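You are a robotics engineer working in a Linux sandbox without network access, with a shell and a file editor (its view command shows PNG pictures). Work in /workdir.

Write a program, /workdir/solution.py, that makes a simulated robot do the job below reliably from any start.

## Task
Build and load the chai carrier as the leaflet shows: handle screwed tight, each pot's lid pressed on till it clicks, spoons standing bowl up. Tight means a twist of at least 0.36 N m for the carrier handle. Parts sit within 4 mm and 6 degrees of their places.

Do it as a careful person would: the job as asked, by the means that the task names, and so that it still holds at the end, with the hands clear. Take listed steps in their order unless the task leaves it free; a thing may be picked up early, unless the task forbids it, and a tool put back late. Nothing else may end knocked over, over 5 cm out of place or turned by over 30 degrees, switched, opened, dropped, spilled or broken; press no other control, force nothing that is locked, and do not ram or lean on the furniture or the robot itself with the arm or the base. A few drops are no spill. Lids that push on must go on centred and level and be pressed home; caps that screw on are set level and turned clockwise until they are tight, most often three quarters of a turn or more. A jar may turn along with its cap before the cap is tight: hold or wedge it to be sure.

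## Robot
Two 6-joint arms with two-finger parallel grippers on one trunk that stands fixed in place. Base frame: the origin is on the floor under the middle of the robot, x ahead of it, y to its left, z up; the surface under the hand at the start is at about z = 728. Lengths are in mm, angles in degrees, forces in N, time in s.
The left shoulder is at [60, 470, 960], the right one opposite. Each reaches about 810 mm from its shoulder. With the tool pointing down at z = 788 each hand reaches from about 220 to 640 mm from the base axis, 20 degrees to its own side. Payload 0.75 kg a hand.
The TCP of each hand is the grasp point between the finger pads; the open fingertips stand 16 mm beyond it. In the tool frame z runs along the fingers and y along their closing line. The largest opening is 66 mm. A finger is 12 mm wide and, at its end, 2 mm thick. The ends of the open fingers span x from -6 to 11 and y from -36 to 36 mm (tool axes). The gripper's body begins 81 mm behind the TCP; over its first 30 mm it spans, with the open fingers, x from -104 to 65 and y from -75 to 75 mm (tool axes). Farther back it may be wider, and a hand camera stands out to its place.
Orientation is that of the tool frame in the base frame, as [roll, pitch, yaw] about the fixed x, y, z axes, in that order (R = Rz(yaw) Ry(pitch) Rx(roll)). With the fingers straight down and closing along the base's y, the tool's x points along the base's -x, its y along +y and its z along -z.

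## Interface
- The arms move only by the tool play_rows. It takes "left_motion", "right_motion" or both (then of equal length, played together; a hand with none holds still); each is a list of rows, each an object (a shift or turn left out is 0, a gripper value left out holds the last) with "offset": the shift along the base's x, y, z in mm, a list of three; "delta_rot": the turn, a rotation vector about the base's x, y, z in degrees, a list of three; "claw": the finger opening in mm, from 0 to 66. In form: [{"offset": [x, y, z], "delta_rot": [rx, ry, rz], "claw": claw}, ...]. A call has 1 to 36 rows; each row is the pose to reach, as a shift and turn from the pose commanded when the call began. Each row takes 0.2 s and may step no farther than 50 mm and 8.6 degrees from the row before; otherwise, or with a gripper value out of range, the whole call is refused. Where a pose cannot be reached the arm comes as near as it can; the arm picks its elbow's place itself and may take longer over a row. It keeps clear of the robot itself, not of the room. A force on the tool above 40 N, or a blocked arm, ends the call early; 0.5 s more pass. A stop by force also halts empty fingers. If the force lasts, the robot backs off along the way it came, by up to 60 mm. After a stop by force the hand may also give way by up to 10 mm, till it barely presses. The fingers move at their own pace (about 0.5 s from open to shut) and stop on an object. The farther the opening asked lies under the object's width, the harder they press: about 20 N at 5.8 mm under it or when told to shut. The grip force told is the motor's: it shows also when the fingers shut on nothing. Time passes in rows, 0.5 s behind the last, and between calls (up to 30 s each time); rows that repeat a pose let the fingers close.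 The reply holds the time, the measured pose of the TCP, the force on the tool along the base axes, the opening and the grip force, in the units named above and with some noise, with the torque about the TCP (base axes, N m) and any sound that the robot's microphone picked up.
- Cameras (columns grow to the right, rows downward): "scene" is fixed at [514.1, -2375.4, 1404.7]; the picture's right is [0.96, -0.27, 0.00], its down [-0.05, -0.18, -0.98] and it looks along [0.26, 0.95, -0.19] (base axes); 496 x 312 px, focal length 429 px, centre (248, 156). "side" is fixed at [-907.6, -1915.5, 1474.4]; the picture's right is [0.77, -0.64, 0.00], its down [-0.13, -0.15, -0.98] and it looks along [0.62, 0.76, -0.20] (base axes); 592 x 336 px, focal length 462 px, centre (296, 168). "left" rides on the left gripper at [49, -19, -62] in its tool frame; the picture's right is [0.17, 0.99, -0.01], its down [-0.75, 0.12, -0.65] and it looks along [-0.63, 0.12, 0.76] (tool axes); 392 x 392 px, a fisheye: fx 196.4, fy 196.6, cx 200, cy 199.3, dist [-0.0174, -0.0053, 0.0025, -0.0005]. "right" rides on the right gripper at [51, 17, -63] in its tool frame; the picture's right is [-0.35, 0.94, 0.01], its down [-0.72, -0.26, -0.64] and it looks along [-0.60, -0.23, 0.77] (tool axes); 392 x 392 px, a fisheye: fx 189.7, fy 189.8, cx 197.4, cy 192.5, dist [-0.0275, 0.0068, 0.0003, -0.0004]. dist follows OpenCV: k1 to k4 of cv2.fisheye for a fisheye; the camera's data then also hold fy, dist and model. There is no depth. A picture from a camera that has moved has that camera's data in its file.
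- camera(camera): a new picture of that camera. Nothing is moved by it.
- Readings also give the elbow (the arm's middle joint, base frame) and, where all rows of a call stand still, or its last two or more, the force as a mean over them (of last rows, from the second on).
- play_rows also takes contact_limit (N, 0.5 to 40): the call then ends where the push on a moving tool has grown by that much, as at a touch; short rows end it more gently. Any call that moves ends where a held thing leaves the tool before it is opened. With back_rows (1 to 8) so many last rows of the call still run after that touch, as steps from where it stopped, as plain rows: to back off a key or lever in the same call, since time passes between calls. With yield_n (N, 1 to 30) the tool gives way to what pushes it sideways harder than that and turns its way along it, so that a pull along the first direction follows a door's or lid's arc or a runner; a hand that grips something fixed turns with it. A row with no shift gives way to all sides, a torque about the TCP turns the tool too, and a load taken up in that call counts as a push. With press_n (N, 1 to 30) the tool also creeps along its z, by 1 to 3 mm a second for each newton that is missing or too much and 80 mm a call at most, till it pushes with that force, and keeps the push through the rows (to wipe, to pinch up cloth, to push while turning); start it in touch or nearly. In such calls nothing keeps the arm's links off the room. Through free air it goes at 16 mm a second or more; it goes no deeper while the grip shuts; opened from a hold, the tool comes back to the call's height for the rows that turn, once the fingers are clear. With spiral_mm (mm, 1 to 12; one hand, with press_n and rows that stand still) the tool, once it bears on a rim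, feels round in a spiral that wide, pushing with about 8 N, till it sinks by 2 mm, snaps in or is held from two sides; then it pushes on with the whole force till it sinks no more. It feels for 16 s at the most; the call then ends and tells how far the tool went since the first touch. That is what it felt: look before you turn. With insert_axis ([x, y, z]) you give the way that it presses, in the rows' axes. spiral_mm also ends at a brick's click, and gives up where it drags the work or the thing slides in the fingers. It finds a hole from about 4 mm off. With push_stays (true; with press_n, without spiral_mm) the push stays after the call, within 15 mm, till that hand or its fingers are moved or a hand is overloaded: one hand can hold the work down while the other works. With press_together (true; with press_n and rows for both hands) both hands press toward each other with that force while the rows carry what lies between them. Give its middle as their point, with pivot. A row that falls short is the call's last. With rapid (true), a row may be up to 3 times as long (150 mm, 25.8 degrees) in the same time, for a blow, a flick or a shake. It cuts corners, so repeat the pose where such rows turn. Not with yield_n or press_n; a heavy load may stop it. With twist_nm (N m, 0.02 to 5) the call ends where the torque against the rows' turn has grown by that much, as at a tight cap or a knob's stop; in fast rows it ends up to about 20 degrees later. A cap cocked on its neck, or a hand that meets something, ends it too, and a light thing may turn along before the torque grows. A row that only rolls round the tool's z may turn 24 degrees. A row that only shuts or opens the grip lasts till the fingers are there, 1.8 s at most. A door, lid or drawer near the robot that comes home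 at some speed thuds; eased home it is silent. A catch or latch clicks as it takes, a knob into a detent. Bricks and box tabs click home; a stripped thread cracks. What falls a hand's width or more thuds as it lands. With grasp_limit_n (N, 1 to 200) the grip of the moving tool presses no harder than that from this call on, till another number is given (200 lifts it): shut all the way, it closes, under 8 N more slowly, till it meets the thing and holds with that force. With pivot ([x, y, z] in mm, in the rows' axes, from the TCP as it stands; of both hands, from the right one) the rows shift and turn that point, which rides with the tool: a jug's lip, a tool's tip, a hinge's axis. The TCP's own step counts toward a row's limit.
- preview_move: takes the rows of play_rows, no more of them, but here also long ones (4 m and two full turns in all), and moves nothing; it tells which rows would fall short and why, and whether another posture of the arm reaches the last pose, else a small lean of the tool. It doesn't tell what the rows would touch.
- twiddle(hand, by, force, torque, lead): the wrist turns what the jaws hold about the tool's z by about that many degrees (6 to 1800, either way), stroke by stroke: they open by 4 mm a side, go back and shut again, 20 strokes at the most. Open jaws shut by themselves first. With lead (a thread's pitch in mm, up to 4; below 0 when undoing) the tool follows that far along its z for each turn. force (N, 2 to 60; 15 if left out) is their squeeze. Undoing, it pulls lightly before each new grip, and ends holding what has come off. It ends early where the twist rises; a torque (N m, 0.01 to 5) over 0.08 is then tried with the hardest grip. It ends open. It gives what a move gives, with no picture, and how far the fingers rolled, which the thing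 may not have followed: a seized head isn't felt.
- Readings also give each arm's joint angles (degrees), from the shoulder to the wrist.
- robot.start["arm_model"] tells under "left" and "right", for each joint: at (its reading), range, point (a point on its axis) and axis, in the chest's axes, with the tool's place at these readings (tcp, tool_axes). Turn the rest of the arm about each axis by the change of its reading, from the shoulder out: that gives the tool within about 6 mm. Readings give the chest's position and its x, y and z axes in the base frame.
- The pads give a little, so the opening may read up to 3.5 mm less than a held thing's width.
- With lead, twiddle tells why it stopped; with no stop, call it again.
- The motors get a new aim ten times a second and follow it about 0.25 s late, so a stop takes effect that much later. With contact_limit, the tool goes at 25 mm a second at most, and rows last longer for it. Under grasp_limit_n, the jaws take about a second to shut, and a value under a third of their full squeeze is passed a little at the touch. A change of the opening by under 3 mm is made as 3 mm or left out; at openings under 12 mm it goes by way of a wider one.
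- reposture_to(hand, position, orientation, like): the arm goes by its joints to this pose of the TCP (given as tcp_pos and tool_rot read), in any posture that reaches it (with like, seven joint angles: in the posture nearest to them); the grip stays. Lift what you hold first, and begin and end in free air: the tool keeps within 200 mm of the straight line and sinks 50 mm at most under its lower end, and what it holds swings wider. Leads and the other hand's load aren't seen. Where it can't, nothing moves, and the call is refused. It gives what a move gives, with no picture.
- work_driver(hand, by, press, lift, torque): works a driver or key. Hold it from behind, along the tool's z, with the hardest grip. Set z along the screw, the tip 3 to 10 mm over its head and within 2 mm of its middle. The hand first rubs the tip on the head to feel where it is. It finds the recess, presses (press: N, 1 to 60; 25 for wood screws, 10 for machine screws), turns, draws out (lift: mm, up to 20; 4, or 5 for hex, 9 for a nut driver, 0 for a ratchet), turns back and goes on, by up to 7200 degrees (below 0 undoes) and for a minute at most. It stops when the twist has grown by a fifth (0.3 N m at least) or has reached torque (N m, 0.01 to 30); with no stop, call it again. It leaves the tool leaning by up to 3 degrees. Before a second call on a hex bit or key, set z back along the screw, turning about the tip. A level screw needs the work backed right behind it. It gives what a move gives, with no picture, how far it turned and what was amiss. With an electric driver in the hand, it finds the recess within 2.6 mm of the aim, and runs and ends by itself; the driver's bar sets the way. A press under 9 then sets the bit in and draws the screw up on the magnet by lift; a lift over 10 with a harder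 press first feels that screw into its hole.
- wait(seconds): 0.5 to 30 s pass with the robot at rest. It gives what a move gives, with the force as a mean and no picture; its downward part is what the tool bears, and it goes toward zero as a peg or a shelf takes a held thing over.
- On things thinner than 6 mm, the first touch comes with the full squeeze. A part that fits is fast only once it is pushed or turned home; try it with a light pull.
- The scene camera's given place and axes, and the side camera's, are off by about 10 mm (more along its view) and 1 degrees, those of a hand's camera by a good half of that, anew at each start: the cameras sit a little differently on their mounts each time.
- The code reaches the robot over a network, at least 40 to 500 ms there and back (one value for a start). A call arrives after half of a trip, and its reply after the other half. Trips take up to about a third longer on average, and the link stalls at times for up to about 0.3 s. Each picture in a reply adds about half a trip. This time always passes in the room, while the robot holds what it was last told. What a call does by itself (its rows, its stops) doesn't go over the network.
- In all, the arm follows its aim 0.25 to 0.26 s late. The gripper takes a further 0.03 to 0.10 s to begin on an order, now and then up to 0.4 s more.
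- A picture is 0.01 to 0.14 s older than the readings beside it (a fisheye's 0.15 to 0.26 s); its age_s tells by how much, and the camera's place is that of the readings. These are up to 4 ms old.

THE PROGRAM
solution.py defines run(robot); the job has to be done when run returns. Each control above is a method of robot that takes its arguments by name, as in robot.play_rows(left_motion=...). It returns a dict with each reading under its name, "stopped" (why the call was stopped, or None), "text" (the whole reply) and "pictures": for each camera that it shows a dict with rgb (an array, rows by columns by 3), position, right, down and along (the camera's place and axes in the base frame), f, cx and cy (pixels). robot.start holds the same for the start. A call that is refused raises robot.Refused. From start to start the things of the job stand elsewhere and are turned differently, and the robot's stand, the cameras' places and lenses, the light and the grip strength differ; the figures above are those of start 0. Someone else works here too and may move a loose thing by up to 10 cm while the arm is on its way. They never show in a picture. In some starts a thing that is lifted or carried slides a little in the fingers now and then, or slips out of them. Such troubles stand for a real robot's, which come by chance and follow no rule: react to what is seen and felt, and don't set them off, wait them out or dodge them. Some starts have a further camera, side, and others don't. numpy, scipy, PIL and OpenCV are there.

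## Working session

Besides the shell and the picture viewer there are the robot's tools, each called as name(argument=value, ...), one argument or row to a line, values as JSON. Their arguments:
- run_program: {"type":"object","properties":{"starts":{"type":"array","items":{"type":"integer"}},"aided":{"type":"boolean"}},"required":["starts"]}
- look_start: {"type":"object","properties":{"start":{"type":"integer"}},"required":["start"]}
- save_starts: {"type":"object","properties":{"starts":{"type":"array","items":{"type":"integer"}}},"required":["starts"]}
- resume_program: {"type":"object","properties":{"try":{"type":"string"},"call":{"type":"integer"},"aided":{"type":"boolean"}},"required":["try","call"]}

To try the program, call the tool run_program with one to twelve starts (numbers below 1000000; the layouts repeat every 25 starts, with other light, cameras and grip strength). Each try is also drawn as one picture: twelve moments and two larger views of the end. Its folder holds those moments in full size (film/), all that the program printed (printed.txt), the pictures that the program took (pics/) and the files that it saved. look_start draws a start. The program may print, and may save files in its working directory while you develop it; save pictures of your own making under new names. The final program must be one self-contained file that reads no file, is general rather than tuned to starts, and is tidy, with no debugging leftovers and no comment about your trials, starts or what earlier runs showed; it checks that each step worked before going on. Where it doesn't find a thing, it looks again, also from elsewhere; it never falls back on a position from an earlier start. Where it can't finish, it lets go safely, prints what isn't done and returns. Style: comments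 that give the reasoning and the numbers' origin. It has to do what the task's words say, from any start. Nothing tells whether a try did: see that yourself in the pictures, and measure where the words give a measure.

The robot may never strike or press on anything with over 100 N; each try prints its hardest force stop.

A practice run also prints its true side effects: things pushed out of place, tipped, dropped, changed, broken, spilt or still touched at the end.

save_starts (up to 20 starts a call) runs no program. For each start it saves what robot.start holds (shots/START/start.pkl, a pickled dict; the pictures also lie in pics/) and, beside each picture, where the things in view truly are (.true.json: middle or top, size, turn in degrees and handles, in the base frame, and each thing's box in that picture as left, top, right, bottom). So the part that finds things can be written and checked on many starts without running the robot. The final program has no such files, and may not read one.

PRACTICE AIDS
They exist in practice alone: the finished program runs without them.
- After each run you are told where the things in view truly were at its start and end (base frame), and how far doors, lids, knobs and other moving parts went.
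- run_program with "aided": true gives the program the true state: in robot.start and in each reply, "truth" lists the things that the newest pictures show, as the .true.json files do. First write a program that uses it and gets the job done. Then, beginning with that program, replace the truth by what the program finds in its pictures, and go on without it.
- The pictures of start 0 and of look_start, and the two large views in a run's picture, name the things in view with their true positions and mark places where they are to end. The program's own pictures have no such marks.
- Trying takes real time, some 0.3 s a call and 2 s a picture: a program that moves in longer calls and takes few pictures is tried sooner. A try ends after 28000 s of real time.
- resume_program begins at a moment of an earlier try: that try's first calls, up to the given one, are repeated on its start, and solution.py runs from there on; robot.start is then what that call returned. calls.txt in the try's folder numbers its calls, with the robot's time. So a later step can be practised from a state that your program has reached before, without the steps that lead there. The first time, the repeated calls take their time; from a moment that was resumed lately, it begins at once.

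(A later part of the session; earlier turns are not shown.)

```bash
cd /workdir && cat src/30_view.py src/35_shapes.py
```

```text
# --------------------------------------------------------------------------------------
# Pictures, and fitting outlines to them.
# --------------------------------------------------------------------------------------
# Fits of the ring plate put the optical axis this far from the told picture centre.
CENTRE_SHIFT = np.array([0.5, 1.0])
# One finger with the jaws shut, in tool axes, as two convex pieces (triangulated from the
# hand cameras): the wedge that ends in the 12 mm tip, and the knuckle behind it.
FINGER = [np.array([[8.1, 0, 16], [-3.7, 0, 16], [8.1, 2.6, 16], [-3.7, 2.6, 16],
                    [19, 3.5, -38], [-5, 3.5, -38], [19, 26, -38], [-5, 26, -38]]),
          np.array([[x, y, z] for y in (3.5, 28) for x, z in
                    ((-5, -38), (19, -38), (24, -44), (24, -52), (17, -75), (-18, -75), (-6, -54))])]
STEP, RIDGE = 0, 1  # an outline shows as a change of colour, or as a thin bright line


def told_pose(picture):
    pose = shift(picture["position"])
    pose[:3, :3] = Rotation.from_matrix(
        np.c_[picture["right"], picture["down"], picture["along"]]).as_matrix()
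    return pose


def sample(image, pixels):
    """Image values at pixel positions (..., 2); zero outside the image."""
    flat = np.float32(pixels).reshape(-1, 2)
    padded = np.pad(flat, ((0, -len(flat) % 1024 or 1024), (0, 0))).reshape(-1, 1024, 2)
    values = cv2.remap(image, padded, None, cv2.INTER_LINEAR)
    return values.reshape(-1, *image.shape[2:])[:len(flat)].reshape(pixels.shape[:-1] + image.shape[2:])


def blur(image, sigma):
    return cv2.GaussianBlur(np.float32(image), (0, 0), sigma)


def finger_pieces(opening):
    return [(piece + opening / 2 * Y) * [1, side, 1] for side in (1, -1) for piece in FINGER]


class View:
    """A picture of a hand camera with the place that it was taken from."""

    def __init__(self, arm, picture):
        self.arm, self.rgb, self.opening = arm, np.asarray(picture["rgb"]), arm.width
        self.focal = np.array([picture["f"], picture["fy"]])
        self.centre = np.array([picture["cx"], picture["cy"]]) + CENTRE_SHIFT
        self.bend = np.r_[np.asarray(picture["dist"])[::-1], 1.0]
        self.q = backward(arm.nominal, told_pose(picture) @ inv(arm.told_mount))[0]
        self.place()

    def place(self):
        """Work out the camera's pose, and which pixels show the room and not the hand."""
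        self.tool = self.arm.true_pose(self.q)
        self.pose = self.tool @ self.arm.mount
        grid = np.stack(np.meshgrid(*map(np.arange, self.rgb.shape[1::-1])), -1)
        radius = norm(grid - self.centre)
        if self.arm.lens_radius is None:  # beyond the lens's circle the picture is black
            lit = blur(self.rgb.max(2), 1.5) > 30
            self.arm.lens_radius = np.percentile(radius[lit], 99.8) - 5
        ahead = self.rays(grid) @ axis_of(self.tool) > -0.08  # the gripper's body is behind
        self.clear = np.uint8((radius < self.arm.lens_radius) & ahead)
        for piece in finger_pieces(self.opening):
            self.clear &= 1 - self.cover(apply(self.tool, piece))

    @property
    def eye(self):
        return origin(self.pose)

    def tone(self):
        """The picture on a scale on which contrast depends little on the light."""
        return np.log(blur(self.rgb, 0.6) + 60)

    def project(self, points):
        p = (points - self.eye) @ self.pose[:3, :3]
        off = norm(p[..., :2]) + 1e-9
        angle = np.arctan2(off, p[..., 2])
        bent = angle * np.polyval(self.bend, np.minimum(angle**2, 2.4))
        return p[..., :2] * (bent / off)[..., None] * self.focal + self.centre

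    def rays(self, pixels):
        flat = (pixels - self.centre) / self.focal
        angle = bent = norm(flat) + 1e-9
        for _ in range(4):
            angle = bent / np.polyval(self.bend, np.minimum(angle**2, 2.4))
        local = np.concatenate([flat * (np.sin(angle) / bent)[..., None], np.cos(angle)[..., None]], -1)
        return local @ self.pose[:3, :3].T

    def cover(self, corners, margin=2):
        """Mask of the pixels that a convex body with these corners hides."""
        a, b = np.triu_indices(len(corners), 1)  # straight edges bulge in a fisheye
        pixels = self.project(np.vstack([corners, (corners[a] + corners[b]) / 2]))
        mask = np.zeros(self.rgb.shape[:2], np.uint8)
        hull = cv2.convexHull(np.int32(pixels.round()))
        cv2.fillConvexPoly(mask, hull, 1)
        return cv2.polylines(mask, [hull], True, 1, 2 * margin) if margin else mask

    def sees(self, points):
        return sample(self.clear, self.project(points)) > 0

    def across(self, points, tangents):
        """Pixels of outline points, and the unit vectors across the outline there."""
        pixels = self.project(points)
        along = unit(self.project(points + 0.1 * tangents) - pixels)
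        return pixels, along[..., ::-1] * [-1, 1]

    def find_edges(self, outline, reach):
        """For each outline point the likeliest edge within `reach` steps across it: its
        place, the direction across (per step), a weight from 0 to 1, and whether the point
        is in view. A step is a pixel, but 0.75 mm at least: no model here is finer."""
        pixels, normal = self.across(outline[:, :3], outline[:, 3:6])
        zoom = np.maximum(1, 0.75 * self.focal[0] / norm(outline[:, :3] - self.eye))[:, None]
        normal = normal * zoom
        steps = np.arange(-reach - 2.5, reach + 2.6, 0.5)
        spots = pixels[:, None] + normal[:, None] * steps[:, None]
        tone, along = self.tone, normal[:, None, ::-1] * [1, -1]
        profile = sum(sample(tone, spots + k * along) for k in (-1, 0, 1)) / 3
        change = norm(profile[:, 5:-3] - profile[:, 3:-5])
        grey = profile.mean(2)
        ridge = grey[:, 4:-4] - np.maximum(grey[:, :-8], grey[:, 8:]) * 0.6 \
            - np.minimum(grey[:, :-8], grey[:, 8:]) * 0.4
        strength = np.where(outline[:, 6:7] == RIDGE, ridge, change)
        steps = steps[4:-4]
        before, here, after = strength[:, :-2], strength[:, 1:-1], strength[:, 2:]
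        free = sample(self.clear, spots)[:, 5:-5] > 0
        peak = (here >= before) & (here >= after) & free
        merit = peak * np.sqrt(np.maximum(here, 0)) * np.exp(-0.5 * (steps[1:-1] / reach)**2)
        best = np.arange(len(pixels)), merit.argmax(1)
        curve = before[best] - 2 * here[best] + after[best] - 1e-9
        offset = steps[best[1] + 1] + 0.25 * np.clip((before[best] - after[best]) / curve, -1, 1)
        # Grain alone gives about 0.02; a proper edge gives 0.1 or more.
        weight = peak[best] * np.clip((here[best] - 0.02) / 0.06, 0, 1)
        visible = free[:, free.shape[1] // 2]
        return pixels + normal * offset[:, None], normal / zoom**2, weight * visible, visible

    def from_above(self, grid, height):
        """The tone and the clear mask as they would lie on a level plane."""
        pixels = self.project(grid + height * Z)
        return sample(self.tone, pixels), sample(self.clear, pixels)


def ring(centre, radius, count, kind=STEP):
    """Outline of a level circle. An outline has a row (point, tangent, kind) per point."""
    out = heading(np.arange(count) * 360 / count)
    return np.c_[centre + radius * out, np.cross(Z, out), np.full(count, kind)]


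def edge(a, b, count, kind=STEP):
    a, b = np.asarray(a, float), np.asarray(b, float)
    part = (np.arange(count)[:, None] + 0.5) / count
    return np.c_[a + (b - a) * part, np.tile(unit(b - a), (count, 1)), np.full(count, kind)]


def rectangle(half_x, half_y, height, spacing=8):
    corners = [np.array([i * half_x, j * half_y, height]) for i, j in ((1, 1), (-1, 1), (-1, -1), (1, -1))]
    return np.vstack([edge(a, b, int(norm(b - a) / spacing) + 1)
                      for a, b in zip(corners, corners[1:] + corners[:1])])


def placed(pose, outline):
    return np.c_[apply(pose, outline[:, :3]), outline[:, 3:6] @ pose[:3, :3].T, outline[:, 6:]]


class Fit:
    """The pose at which a thing's outline lies on the edges in some views.

    outline(eye) gives the outline in the thing's own axes as seen from there. `slack` is
    how far the pose may plausibly be off the guess, along and about the axes of `about`.
    `share` tells how much of the visible outline found an edge within a pixel."""

    def __init__(self, outline, guess, views, slack, reaches=(6, 4, 3, 2, 2), screens=(), about=None):
        offset = np.eye(4) if about is None else inv(about) @ guess
        root = np.array([untwist(n) for n in offset @ NUDGES[1:] @ inv(offset)]) / 0.01 / np.maximum(slack, 0.01)
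        prior = root @ root.T
        self.pose = guess
        for reach in reaches:
            slopes, misses, weights, seen = [], [], [], []
            for view in views:
                local = outline(apply(inv(self.pose), view.eye))
                points = placed(self.pose, local)
                found, normal, weight, visible = view.find_edges(points, reach)
                for screen in screens:
                    visible = visible & ~screen.hides(points[:, :3], view.eye)
                nudged = self.pose @ NUDGES
                miss = ((view.project(apply(nudged, local[:, :3])) - found) * normal).sum(-1)
                slopes.append((miss[1:] - miss[0]).T / 0.01)
                misses.append(miss[0])
                weights.append(weight * visible)
                seen.append(visible)
            slope, miss, weight, seen = map(np.concatenate, (slopes, misses, weights, seen))
            drift, step = untwist(inv(guess) @ self.pose), np.zeros(6)
            for scale in np.array([1, 0.6, 0.4, 0.3, 0.3]) * reach:
                # Neighbouring points err together, so each counts as good to 1 px only.
                trust = weight / (1 + ((miss + slope @ step) / scale)**2)**2
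                self.firmness = slope.T @ (slope * trust[:, None])
                step = -np.linalg.solve(self.firmness + prior, slope.T @ (trust * miss) + prior @ drift)
            self.pose = self.pose @ twist(step)
        self.count, self.in_view = int(seen.sum()), seen.mean()
        self.share = float(weight @ (np.abs(miss + slope @ step) < 1)) / max(self.count, 1)
        self.doubt = np.sqrt(np.diag(np.linalg.inv(self.firmness + prior)))


NUDGES = np.array([twist(v) for v in np.vstack([np.zeros(6), 0.01 * np.eye(6)])])


def level_grid(x_range, y_range, cell):
    xs, ys = np.meshgrid(np.arange(*x_range, cell), np.arange(*y_range, cell), indexing="ij")
    return np.dstack([xs, ys, 0 * xs]).astype(float)


def edge_field(tone, clear, sigma=1.0, floor=0.03):
    """Edge direction at each pixel as (cos, sin) of twice its angle, scaled by a strength
    that saturates at 1, so that dark-on-light and light-on-dark count alike."""
    tone = blur(tone, sigma)
    d0, d1 = np.gradient(tone, axis=(0, 1))
    a, b, c = (d0 * d0).sum(2), (d1 * d1).sum(2), (d0 * d1).sum(2)
    clear = cv2.erode(np.uint8(clear), np.ones((3, 3)))
    return np.float32(np.dstack([a - b, 2 * c]) * (clear / (a + b + floor**2))[..., None])


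def circle_score(field, radius):
    """How much of a circle of that radius (cells) about each cell lies on edges along it."""
    span = np.arange(-int(radius) - 3, int(radius) + 4)
    i, j = np.meshgrid(span, span, indexing="ij")
    band = np.exp(-0.5 * (np.hypot(i, j) - radius)**2)
    angle = 2 * np.arctan2(j, i)
    return sum(cv2.filter2D(field[..., k], -1, np.float32(band * wave(angle) / band.sum()),
                            borderType=cv2.BORDER_CONSTANT) for k, wave in enumerate((np.cos, np.sin)))


# --------------------------------------------------------------------------------------
# The parts. All sizes were measured in close pictures of the hand cameras.
# --------------------------------------------------------------------------------------
def box(xs, ys, zs):
    return np.c_[tuple(combos(xs, ys, zs))]


def spheres(points, radius):
    return np.c_[points, np.broadcast_to(radius, len(points))]


def rod(a, b, radius, spacing):
    return spheres(np.linspace(a, b, int(norm(np.subtract(b, a)) / spacing) + 2), radius)


def faces_of(piece):
    return np.unique(ConvexHull(piece).equations.round(4), axis=0)


def lathe(*sections):
    """Cones on the z axis from (bottom, top, radius) or (bottom, top, radius, top radius)."""
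    return [(s[0] * Z, s[1] * Z, s[2], s[-1]) for s in sections]


class Shape:
    """A solid of cones, boxes and ovals in its own axes, with z = 0 at its foot. It gives
    its outline for the cameras, convex pieces for when it is carried, and spheres for when
    it is in the way."""

    def __init__(self, cones=(), boxes=(), ovals=(), lines=(), spacing=4.0, see_through=False):
        self.cones, self.ovals, self.spacing, self.see_through = cones, ovals, spacing, see_through
        self.pieces, lines, balls = [], list(lines), []
        ends = [(*point, radius) for a, b, ra, rb in cones for point, radius in ((a, ra), (b, rb))]
        for a, b, ra, rb in cones:
            rims = [(frame(point, b - a, Y), radius) for point, radius in ((a, ra), (b, rb))]
            self.pieces.append(np.vstack([placed(at, ring(0, r, 14))[:, :3] for at, r in rims]))
            for at, r in rims:
                balls += [spheres(placed(at, ring(0, k * r, int(k * r * 0.7) + 3))[:, :3], 0.3) for k in (1, 0.6)]
                if not see_through and ends.count((*origin(at), r)) == 1:  # not a smooth joint
                    lines.append(placed(at, ring(0, r, int(5 * r / spacing) + 6)))
            part = np.linspace(0, 1, int(norm(b - a) / 8) + 3)[1:-1]
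            balls.append(spheres(a + np.outer(part, b - a), np.minimum(
                ra + part * (rb - ra), np.minimum(part, 1 - part) * norm(b - a))))
        for xs, ys, zs in boxes:
            corners = box(xs, ys, zs)
            self.pieces.append(corners)
            lines += [edge(a, b, int(norm(b - a) / spacing / 2) + 1)
                      for i, a in enumerate(corners) for b in corners[:i] if np.sum(a != b) == 1]
            balls.append(spheres(box(*[np.linspace(hi, lo, int((hi - lo) / spacing / 2.7) + 1)
                                       for lo, hi in (xs, ys, zs)]), 0.3))
        for centre, radii in ovals:
            self.pieces.append(centre + radii * unit(box(*[(-1, 0, 1)] * 3)))
            balls.append(spheres(self.pieces[-1], 0.5))
        self.lines, self.spheres = np.vstack(lines), np.vstack(balls)
        self.faces = [faces_of(piece) for piece in self.pieces]
        self.corners = np.vstack(self.pieces)
        self.middle = (self.corners.min(0) + self.corners.max(0)) / 2
        self.size = norm(self.corners - self.middle).max()

    def outline(self, eye):
        """The edges and contours that can be seen from a point."""
        lines = [self.lines]
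        for a, b, ra, rb in self.cones:
            at = frame(a, b - a, eye - a)
            away, _, height = apply(inv(at), eye)
            facing = (ra + (rb - ra) * height / norm(b - a)) / away
            if abs(facing) < 0.95:
                for out in heading(np.degrees(np.arccos(facing)) * np.array([1, -1])) @ at[:3, :3].T:
                    lines.append(edge(a + ra * out, b + rb * out, int(norm(b - a) / self.spacing) + 2))
        for centre, radii in self.ovals:
            circle = placed(frame(0 * Z, (eye - centre) / radii, X + Y + Z), ring(0, 1, 30))
            lines.append(np.c_[centre + circle[:, :3] * radii, unit(circle[:, 3:6] * radii), circle[:, 6]])
        lines = np.vstack(lines)
        return lines[~self.hides(lines[:, :3] + 0.3 * unit(eye - lines[:, :3]), eye, -0.1)]

    def hides(self, points, eye, margin):
        """Which of the points lie behind this solid, grown by a margin."""
        hidden = np.zeros(len(points), bool)
        for faces in [] if self.see_through else self.faces:
            near = points @ faces[:, :3].T + faces[:, 3] - margin
            fall = near - (faces[:, :3] @ eye + faces[:, 3] - margin) + 1e-9
            enters = np.where(fall > 0, near / fall, 0).max(1).clip(0)
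            hidden |= enters < np.where(fall < 0, near / fall, 1).min(1).clip(max=1)
        return hidden


# The ring plate and the base have x along their length; the plate has z = 0 on its top.
BIG_HOLES = box((-128, -50, 50, 128), (40, -40), [0])
PIN_HOLES = box((-89, 89), [0], [0])
SPOON_HOLES = box([0], (58, -58), [0])
HOLE_RADIUS = 25.7
PLATE_OUTLINE = np.vstack([ring(c, HOLE_RADIUS, 28) for c in BIG_HOLES]
                          + [ring(c, 3.9, 8) for c in (*PIN_HOLES, 0 * Z)]
                          + [ring(c, 3.4, 8) for c in SPOON_HOLES] + [rectangle(162.2, 74.2, 0)])
# Heights above the table: the plate's top on its wooden rest, and the parts of the carrier.
PLATE_REST, TRAY_FLOOR, PLATE_SEAT, PIN_TOP, STUD_TOP = 19.0, 4.0, 41.0, 48.0, 56.0
LEANING = turn(0, -20)  # a leaflet
BAR_HEIGHT = 132.5  # the axis of the handle's wooden bar above its socket's mouth


class Perforated(Shape):
    """The ring plate: thin, and things show through its holes."""

    def outline(self, eye):
        return PLATE_OUTLINE

    def hides(self, points, eye, margin):
        crossing = points + (eye - points) * (points[:, 2:] / (points[:, 2:] - eye[2] + 1e-9))
        return ((points[:, 2] * eye[2] < -np.abs(eye[2])) & np.all(np.abs(crossing) < [163, 75, 1], 1)
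                & (cdist(crossing, BIG_HOLES).min(1) > HOLE_RADIUS - margin))


SHAPES = {
    "plate": Perforated(boxes=[((-162, 162), (-74, 74), (-3, 0))]),
    "base": Shape(lathe((TRAY_FLOOR, STUD_TOP - 0.5, 3.8))
                  + [(at + a, at + b, ra, rb) for at in PIN_HOLES
                     for a, b, ra, rb in lathe((TRAY_FLOOR, 38, 7), (38, PIN_TOP, 3))]
                  + [(at + TRAY_FLOOR * Z, at + 19 * Z, 8.5, 8.5) for at in SPOON_HOLES],
                  boxes=[((-165, 165), (-77, 77), (0, 10))]),
    "sleeve": Shape(lathe((0, 34, 11)), lines=[ring(34 * Z, 4.6, 10)], spacing=3),
    "handle": Shape(lathe((0, 20, 12.3), (20, 26, 12.2, 4), (26, BAR_HEIGHT - 8, 4))
                    + [(x0 * X + BAR_HEIGHT * Z, x1 * X + BAR_HEIGHT * Z, r0, r1)
                       for x0, x1, r0, r1 in ((-40, -14, 7, 9.3), (-14, 14, 9.3, 9.3), (14, 40, 9.3, 7))]),
    "glass": Shape(lathe((0, 85, 21, 28.5)), spacing=9, see_through=True,
                   lines=[ring(85 * Z, 27.7, 44, RIDGE), ring(7 * Z, 20, 16, RIDGE), ring(1 * Z, 20, 20, RIDGE)]),
    "pot": Shape(lathe((0, 70, 24.7))),
    "lid": Shape(lathe((0, 11, 28), (11, 22, 6), (22, 27, 8))),
    "spoon": Shape(lathe((0, 86, 2.5)), ovals=[(102 * Z, np.array([12, 3, 18]))], spacing=3),
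    # Not parts of the carrier: the plate's rest, and the block that the spoons stand in.
    "rest": Shape(boxes=[((-95, -83), (-69, 69), (0, 16)), ((83, 95), (-69, 69), (0, 16)),
                         ((-84, 84), (-6, 6), (0, 16))]),
    "block": Shape(boxes=[((-40, 40), (-22, 22), (6, 36)), ((-100, 40), (-30, 30), (0, 6))], spacing=3),
    # Only in the way: the tiffin's bowls, and the leaflets, which lean back over their feet.
    "bowl": Shape(lathe((0, 52, 50)), spacing=6),
    "leaflet": Shape(boxes=[((-206, 206), (0, 3), (0, 300))], spacing=9,
                     lines=[placed(inv(LEANING), edge([x, 0, 1], [x, 150, 1], 16)) for x in (-207, 207)]),
}
BLOCK_HOLES = box((-22, 22), [0], [6])


class Thing:
    """A part with its pose on the table; while an arm holds it, that arm knows the pose."""

    def __init__(self, name, pose):
        self.name, self.kind = name, name.split()[-1]
        self.shape, self.pose = SHAPES[self.kind], pose
        self.seat = None  # once it is fitted: its pose in the axes of the base

    @property
    def middle(self):
        return apply(self.pose, self.shape.middle)

    def spheres(self):
        return spheres(apply(self.pose, self.shape.spheres[:, :3]), self.shape.spheres[:, 3])

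    def takes_up(self, point, margin):
        """Whether it stands on that spot of the table."""
        local = apply(inv(self.pose), np.r_[point[:2], self.middle[2]])
        if self.kind == "base":
            local[2] = TRAY_FLOOR
        return any(np.all(faces[:, :3] @ local + faces[:, 3] < margin) for faces in self.shape.faces)

    def hides(self, points, eye):
        """Which points it hides from the eye."""
        rays = unit(points - eye)
        if norm(np.cross(rays, self.middle - eye)).min() > self.shape.size:
            return np.zeros(len(points), bool)
        return self.shape.hides(apply(inv(self.pose), points), apply(inv(self.pose), eye), 1.0)
```

```bash
cd /workdir && cat src/40_calib.py src/45_find.py src/55_survey.py
```

```text
# --------------------------------------------------------------------------------------
# Calibration. The readings are degrees off the truth, so each arm first measures itself:
# its fingers show where the camera sits, the ring plate where the hand really goes.
# --------------------------------------------------------------------------------------
TABLE_ABOUT = 728.0  # the task's figure; only where the search for the plate begins
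# The three edges by which a fully open finger stands out against the room.
FINGER_EDGES = [((16.0, 53.0, -24.0), (8.5, 36.5, 14.0), 16),
                ((6.9, 33.0, 16.0), (-2.5, 33.0, 16.0), 8),
                ((-3.76, 33.17, 14.0), (-5.02, 37.07, -46.0), 24)]


def fit_mount(views):
    """Place the camera on the hand by the open fingers, which alone stay sharp in the
    mean of several pictures."""
    view, arm = copy.copy(views[0]), views[0].arm
    view.rgb, view.pose = np.mean([v.rgb for v in views], 0), arm.told_mount
    view.tone = np.mean([v.tone for v in views], 0)
    arm.grey = view.tone[view.clear > 0].mean(0)
    view.clear = np.ones_like(view.clear)
    mirror = np.array([1, -1, 1])
    outline = np.vstack([edge(a, b, n) for a, b, n in FINGER_EDGES]
                        + [edge(b * mirror, a * mirror, n) for a, b, n in FINGER_EDGES])
    offsets = np.c_[tuple(combos(*[np.arange(-18, 18.1, 1.5)] * 3))]
    pixels, normal = view.across(outline[:, :3] + offsets[:, None], outline[:, 3:6])
    bright = np.log(blur(view.rgb.max(2), 1) + 10)
    contrast = np.tanh(2 * (sample(bright, pixels + 2.5 * normal) - sample(bright, pixels - 2.5 * normal)))
    guess = shift(offsets[contrast.mean(1).argmax()])
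    fit = Fit(lambda eye: outline, guess, [view], [9, 9, 9, 0.6, 0.6, 0.6], (3, 2, 2))
    arm.mount, arm.mount_firmness = inv(fit.pose) @ arm.told_mount, fit.firmness / 4


def search_plate(view, height):
    """Find the plate in one view by its eight big holes, each allowed some 7 mm of play
    because an uncalibrated view is skewed. Gives a Fit, or None."""
    cell = 2.5
    grid = level_grid((130, 760), (-430, 430), cell)
    holes = circle_score(edge_field(*view.from_above(grid, height)), HOLE_RADIUS / cell)
    near = ndimage.maximum_filter(holes, 7)
    best = (0.0, None)
    for yaw in np.arange(-150, -30, 2.0):
        cells = apply(turn(2, yaw), BIG_HOLES)[:, :2] / cell
        score = sum(ndimage.shift(near + 0.2 * holes, -c.round(), order=0) for c in cells)
        if score.max() > best[0]:
            best = (score.max(), shift(grid.reshape(-1, 3)[score.argmax()] + height * Z) @ turn(2, yaw))
    if best[1] is None:
        return None
    guess, spots, marks = best[1], [], []
    for hole in BIG_HOLES:
        score = holes * (norm(grid[..., :2] - apply(guess, hole)[:2]) < 14)
        if score.max() > 0.25:
            marks.append(hole)
            spots.append(view.project(grid.reshape(-1, 3)[score.argmax()] + height * Z))
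    if len(marks) < 4:
        return None
    rough = least_squares(lambda v: np.r_[(view.project(apply(guess @ twist(v), marks)) - spots).ravel(),
                                          v / [30, 30, 15, 4, 4, 10]], np.zeros(6), loss="soft_l1").x
    fit = Fit(lambda eye: PLATE_OUTLINE, guess @ twist(rough), [view], [30, 30, 30, 8, 8, 8], (5, 4, 3, 2, 2))
    return fit if fit.share > 0.55 and fit.count > 130 else None


def adjust(arms, sightings, plate):
    """Choose each arm's joint zeros, shoulder and camera mount, and the level plate's pose,
    so that all sightings (view, plate's pose in the camera, root of its firmness) agree."""
    mounts = [arm.mount for arm in arms]

    def misses(values):
        for arm, mount, own in zip(arms, mounts, values[4:].reshape(2, 3, 6)):
            arm.zeros, arm.shoulder, arm.mount = own[0], arm.nominal @ twist(own[1]), twist(own[2]) @ mount
        pose = shift(values[:3]) @ turn(2, values[3])
        return np.array([root @ untwist(inv(view.arm.true_pose(view.q) @ view.arm.mount @ seen) @ pose)
                         for view, seen, root in sightings])

    # The task puts the errors at some millimetres and 2 to 6 degrees, mostly in the wrist.
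    slack = np.array([1.5, 1, 1, 4, 3, 5, 8, 8, 4, 0.1, 0.1, 0.01])
    prior = block_diag(np.zeros((4, 4)), *[part for arm in arms
                                           for part in (np.diag(slack**-2), arm.mount_firmness)])
    values = np.r_[origin(plate), bearing(axis_of(plate, 0)), np.zeros(36)]
    for scale in (200, 50, 15, 6, 5, 5):
        miss, slope = slopes_of(misses, values)
        trust = 1 / (1 + (norm(miss) / scale)**2)
        values = values - np.linalg.solve(np.einsum("n,nij,nik->jk", trust, slope, slope) + prior,
                                          np.einsum("n,nij,ni->j", trust, slope, miss) + prior @ values)
    return shift(values[:3]) @ turn(2, values[3]), norm(misses(values))


def sighting(view, fit):
    # However sharp the fit, the arm repeats itself only to about 0.3 mm and 0.08 degrees.
    spread = np.linalg.inv(fit.firmness) * 0.25 + np.diag(np.square([0.3] * 3 + [0.08] * 3))
    return view, inv(view.pose) @ fit.pose, np.linalg.cholesky(np.linalg.inv(spread)).T


# Postures that work every joint over the range that the job needs: how far the hand stands
# back from the plate and to its side, its height, and its azimuth, tilt and roll.
CALIBRATION_POSTURES = [(20, 60, 230, 0, 5, -100), (90, -40, 215, 30, 40, -60), (70, 0, 235, 0, 42, 0),
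                        (60, -110, 215, 50, 35, 10), (-20, 0, 205, 0, 22, 0), (60, 110, 215, -50, 35, -10),
                        (90, 40, 215, -30, 40, 60), (20, -60, 230, 0, 5, 100), (130, 0, 330, 0, 15, 40)]


def calibrate(room):
    """Calibrate both arms. Gives the plate's pose and the pictures taken on the way."""
    sightings, views = [], []
    for arm in room.arms:
        arm.fix_command()
    for arm in room.arms:
        room.travel(room.other(arm), room.home(room.other(arm)))
        plate = None
        for x, y in ((330, 120), (350, 40), (280, 220)):
            room.travel(arm, arm.solve(aimed([x, y * arm.sign, TABLE_ABOUT + 290], -50 * arm.sign, 15,
                                             -30 * arm.sign))[0])
            own = [arm.look()]
            plate = search_plate(own[0], TABLE_ABOUT + PLATE_REST)
            if plate:
                break
        if not plate:
            raise Trouble("the ring plate is nowhere to be seen")
        centre = origin(plate.pose) * [1, 1, 0] + TABLE_ABOUT * Z
        out = arm.outward(centre)
        for back, side, height, azimuth, tilt, roll in CALIBRATION_POSTURES:
            spots = apply(turn(2, out), [[-back - more, side, height] for more in range(0, 200, 15)])
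            q, ok = arm.solve(aimed(centre + spots, out + azimuth, tilt, roll))
            if ok.any() and room.route(arm, q[ok][0]) is not None:
                room.travel(arm, q[ok][0])
                own.append(arm.look())
        fit_mount(own)
        for view in own:
            view.place()
            fit = search_plate(view, origin(plate.pose)[2])
            if fit:
                sightings.append(sighting(view, fit))
        views += own
    plate, misfit = adjust(room.arms, sightings, plate.pose)
    note("calibration misfit", misfit)  #DEV
    for view in views:
        view.place()
    room.centre = origin(plate) - PLATE_REST * Z
    room.table = room.centre[2]
    room.floor = room.table + 150
    return plate, views


# --------------------------------------------------------------------------------------
# Finding things. Seen from anywhere, a level rim falls on the same spot of a plane at its
# own height; so the edges of all views are laid on that plane and searched for the rim.
# --------------------------------------------------------------------------------------
CELL = 2.0
# The ways a thing can rest: its pose on the table, the height of the rim or contour that is
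# searched for, and the turn after which it looks the same. The first is the usual way.
ON_SIDE = turn(0, 90)
RESTS = {
    "plate": [(shift(PLATE_REST * Z), PLATE_REST, 180)],
    "base": [(np.eye(4), 10, 180)],
    "sleeve": [(np.eye(4), 34, 0), (shift(11 * Z) @ ON_SIDE, 11, 180)],
    "handle": [(shift(12.5 * Z) @ turn(0, 91.4), 11, 360), (shift(3 * Z), BAR_HEIGHT + 3, 180)],
    "glass": [(np.eye(4), 85, 0), (shift(21 * Z) @ turn(0, 85), 25, 360)],
    "pot": [(np.eye(4), 70, 0), (shift(25 * Z) @ ON_SIDE, 25, 360)],
    "lid": [(np.eye(4), 11, 0)],
    "spoon": [(shift(3 * Z) @ ON_SIDE, 3, 360)],
    "rest": [(np.eye(4), 16, 180)],
    "block": [(np.eye(4), 36, 360)],
    "bowl": [(np.eye(4), 51, 0)],
    "leaflet": [(LEANING, 2, 360)],
}
# How far a resting thing may be off: along x, y and z of the room, then about them.
STANDING, LYING = (8, 8, 0.7, 0.1, 0.1, 8), (8, 8, 3, 3, 3, 8)


def laid_flat(views, grid, height):
    """The views' edge field and their darkness against the surroundings, on a level plane.
    Near and steep views count most."""
    total, weights = 0.0, 0.03
    for view in views:
        tone, clear = view.from_above(grid, height)
        way = view.eye - grid - height * Z
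        weight = np.float32(clear * way[..., 2] / 200 * (200 / norm(way))**4)[..., None]
        stretch = np.maximum(1, norm(way)**1.5 / np.abs(way[..., 2])**0.5 / view.focal[0] / CELL)
        light = tone.max(2) * clear
        dark = blur(light, 9) / (blur(clear, 9) + 1e-3) - blur(light, 2) / (blur(clear, 2) + 1e-3)
        total, weights = total + np.dstack([edge_field(tone, clear, 0.7, 0.03 / stretch), dark]) * weight, weights + weight
    return total / weights


def match(field, outline):
    """How much of a level outline lies on edges along it, with its origin at each cell."""
    half = int(np.abs(outline[:, :2]).max() / CELL) + 4
    angle = 2 * np.radians(bearing(outline[:, 3:6]) + 90)
    span = np.arange(-half, half + 1)[:, None]
    rows, columns = (np.exp(-(span - outline[:, k] / CELL)**2) for k in (0, 1))
    return sum(cv2.filter2D(field[..., k], -1, np.float32(rows * wave(angle) @ columns.T), borderType=cv2.BORDER_CONSTANT)
               for k, wave in enumerate((np.cos, np.sin))) / (np.pi * len(outline))


def peaks(score, count):
    """The cells of the highest local maxima."""
    found = map(tuple, np.argwhere((score == ndimage.maximum_filter(score, 15)) & (score > 0.05)))
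    return sorted(found, key=lambda at: -score[at])[:count]


def guesses(kind, rest, views, grid, table, count, yaws=None):
    """The likeliest poses of a thing that rests in a given way, each with its score."""
    pose, height, period = rest
    shape, field = SHAPES[kind], laid_flat(views, grid, table + height)
    pose = shift(-apply(pose, shape.middle) * [1, 1, 0]) @ pose
    outline = placed(pose, shape.outline(apply(inv(pose), [1, 1, 1e4])))
    outline = outline[np.abs(outline[:, 2] - height) < 8]
    if yaws is None:
        yaws = np.arange(0, period + 0.1, 220 / norm(outline[:, :2]).max())  # steps of 4 mm
    best, turned = np.full(grid.shape[:2], -1.0), np.zeros(grid.shape[:2])
    for yaw in yaws:
        score = match(field, placed(turn(2, yaw), outline))
        turned, best = np.where(score > best, yaw, turned), np.maximum(score, best)
    if kind == "sleeve":  # small and black: its darkness tells more than its rim
        best = best / 2 + ndimage.maximum_filter(laid_flat(views, grid, table + height / 2)[..., 2], 3)
    return [(best[at], shift(grid[at] + table * Z) @ turn(2, turned[at]) @ pose) for at in peaks(best, count)]


def best_views(thing, views, count=4):
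    """The nearest views that have most of a thing in them."""
    corners = apply(thing.pose, thing.shape.corners)
    worth = [view.sees(corners).mean()**2 / norm(view.eye - thing.middle) for view in views]
    return [views[i] for i in np.argsort(worth)[::-1][:count] if worth[i] > 0]


def colour_fits(thing, views):
    """Whether the thing has the colour of its name. Against the camera's mean tone, green
    parts have 0.2 more green than red and blue; the sleeve is 0.25 or more darker."""
    inner = [piece.mean(0) + 0.7 * (piece - piece.mean(0)) for piece in thing.shape.pieces]
    points = apply(thing.pose, np.vstack(inner))
    tones = [sample(v.tone, v.project(points))[v.sees(points)] - v.arm.grey for v in views]
    tone = np.median(np.vstack(tones + [np.zeros(3)]), 0)
    thing.tone = tone  #DEV
    green = tone @ [-0.5, 1, -0.5] > 0.12
    return {"green": green, "white": not green and tone.mean() > -0.2,
            "sleeve": tone.mean() < -0.15 and not green}.get(thing.name.split()[0], True)


# The share of its outline that a thing shows at the least; wrong spots mostly show half that.
LEAST_SHARE = {"glass": 0.4, "pot": 0.36, "sleeve": 0.5, "handle": 0.45, "rest": 0.4}


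def refit(thing, views, screens=(), slack=None, about=None, reaches=(6, 4, 3, 2)):
    """Move a copy of a thing onto the edges nearby. Its merit is over 1 if it is there."""
    found = copy.copy(thing)
    found.merit = found.in_view = 0
    views = best_views(thing, views)
    if views:
        usual = STANDING if lean(thing.pose) < 1 and thing.kind not in ("handle", "spoon") else LYING
        fit = Fit(thing.shape.outline, thing.pose, views, slack or usual, reaches,
                  [screen for screen in screens if screen is not thing],
                  shift(thing.middle if about is None else about))
        found.pose, found.in_view = fit.pose, fit.in_view
        if colour_fits(found, views):  # a glimpse of a small part proves little
            found.merit = fit.share * min(1, fit.in_view / 0.4) / LEAST_SHARE.get(thing.kind, 0.5)
    return found


def refit_widely(thing, views, screens):
    """The same from several starts, since a thin outline may catch on the wrong edge."""
    starts = list(shift(4 * heading(np.arange(0, 360, 72))) @ thing.pose)
    return max((refit(Thing(thing.name, pose), views, screens) for pose in [thing.pose] + starts),
               key=lambda found: found.merit)


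def search(name, views, grid, table, others, ways=1, count=1, yaws=None):
    """Up to `count` things of a name, in the first so many ways of resting, that are seen
    on the grid where none of the others stands."""
    def ranked(pairs):
        return sorted(pairs, key=lambda pair: -(pair[0] + 0.5) * pair[1].merit)

    kind, tried, found = name.split()[-1], [], []
    for rest in RESTS[kind][:ways]:
        for score, pose in guesses(kind, rest, views, grid, table, count + 6 + grid.size // 40000, yaws):
            thing = Thing(name, pose)
            if not any(other.takes_up(thing.middle, 4) for other in others):
                tried.append((score, refit(thing, views, others)))
    tried = ranked([(score, refit_widely(thing, views, others)) for score, thing in ranked(tried)[:count + 4]])
    record('search', name, [((s + .5) * t.merit, t) for s, t in tried])  #DEV
    for _, thing in tried:
        if thing.merit > 1 and not any(other.takes_up(thing.middle, 15) for other in found):
            found.append(thing)
    return found[:count]


def stems(views, grid, table):
    """How clearly a thin upright rod stands out over each cell, above the spoons' block."""
    total, weights = 0.0, 0.3
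    for view in views:
        aside = 5 * unit(np.cross(view.eye - grid, Z))
        for height in table + np.array([44, 56, 68, 80]):
            (left, a), (middle, b), (right, c) = (view.from_above(grid + k * aside, height) for k in (-1, 0, 1))
            weight = a * b * c * norm((view.eye - grid)[..., :2]) * 200 / norm(view.eye - grid - height * Z)**2
            contrast = np.minimum(norm(middle - left), norm(middle - right))
            total, weights = total + weight * np.tanh(contrast / 0.2), weights + weight
    return total / weights


def spoon_at(foot, views, screens):
    """The spoon that stands on a spot, turned any way and leaning a little."""
    tries = [refit(Thing("spoon", shift(foot) @ turn(2, yaw)), views, screens,
                   (1.5, 1.5, 0.7, 2.5, 2.5, 20), foot + 15 * Z, (4, 3, 2, 2)) for yaw in range(0, 180, 30)]
    return max(tries, key=lambda spoon: spoon.merit)


def standing_spoons(block, views, table, others, count):
    """Up to `count` spoons: in the block's holes, or else upright somewhere near it."""
    grid = level_grid((-130, 130), (-130, 130), CELL) + origin(block.pose) * [1, 1, 0]
    score = stems(views, grid, table)
    feet = [*apply(block.pose, BLOCK_HOLES)] + [grid[at] + (table + 6) * Z for at in peaks(score, 3)]
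    found = []
    for i, foot in enumerate(feet):
        if not any(norm(foot - other) < 15 for other in feet[:i]) \
                and not any(other.takes_up(foot, 12) for other in others if other is not block):
            spoon = spoon_at(foot, views, others)
            rank = spoon.merit * score[norm((grid - foot)[..., :2]) < 5].max() + 0.1 * (i < 2)
            note('spoon', apply(inv(block.pose), foot), spoon.merit, rank)  #DEV
            found.append((rank, spoon))
    return [spoon for _, spoon in sorted(found, key=lambda pair: -pair[0]) if spoon.merit > 1][:count]


# --------------------------------------------------------------------------------------
# Keeping track of the things.
# --------------------------------------------------------------------------------------
# What the job needs, the easiest to tell first, since each rules out its spot for the rest.
STOCK = {"plate": 1, "base": 1, "glass": 6, "block": 1, "green lid": 1, "white lid": 1,
         "green pot": 1, "white pot": 1, "handle": 1, "sleeve": 1, "spoon": 2}
CROSSWISE = np.arange(-135, -45, 1.2)  # the turns of what is laid out facing the robot
# Spots that each arm looks at on its side: ahead of the plate's rest and to the side of it,
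# the least tilt of the hand, and how far it swings round from its straight way there.
SURVEY = [(170, 70, 25, 0), (300, 200, 25, -35), (350, 250, 30, 0), (320, 280, 25, 35), (300, 370, 20, 0),
          (150, 370, 10, 0), (160, 240, 15, 0), (10, 230, 5, 0), (0, 360, 5, 0)]


def survey(room, swing=0):
    """Pictures of the whole working area."""
    views = []
    for arm in room.arms[::-1]:
        for ahead, aside, tilt, more in SURVEY:
            views += room.look_at(arm, room.centre + [ahead, aside * arm.sign, 0], swing + more * arm.sign, tilt)
    return views


def map_clutter(room, views):
    """What has no part in the job: two leaflets at the back, and to the right two bowls,
    beyond which stands a tiffin frame some 230 mm tall."""
    def around(kind, xs, ys, count, yaws=None):
        grid = level_grid(xs, ys, CELL) + room.centre * [1, 1, 0]
        return [Thing(kind, pose) for score, pose in
                guesses(kind, RESTS[kind][0], views, grid, room.table, count, yaws) if score > 0.15]

    bowls = around("bowl", (-50, 480), (-720, -340), 2)
    room.things += bowls + around("leaflet", (200, 620), (-400, 400), 1, CROSSWISE) \
        + around("leaflet", (180, 720), (-1000, -300), 1, CROSSWISE)
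    for bowl in bowls:
        room.fixtures.append(spheres(bowl.middle + box((-60, 0, 60), [-130], (0, 60, 120, 180)), 45))


def take_stock(room, views, ways=1):
    """Search the views for whatever is still missing. Gives the names that stay missing."""
    grid = level_grid((-200, 520), (-620, 500), CELL) + room.centre * [1, 1, 0]
    for name, count in STOCK.items():
        lack = count - len(room.all(name))
        if lack and name == "spoon" and room.all("block"):
            room.things += standing_spoons(room.one("block"), views, room.table, room.resting(), lack)
            lack = (count - len(room.all(name))) * (ways > 1)
        if lack:
            room.things += search(name, views, grid, room.table, room.resting(), ways + (name == "handle"), lack,
                                  CROSSWISE if name in ("plate", "base", "block") else None)
    return [name for name, count in STOCK.items() if len(room.all(name)) < count]
```

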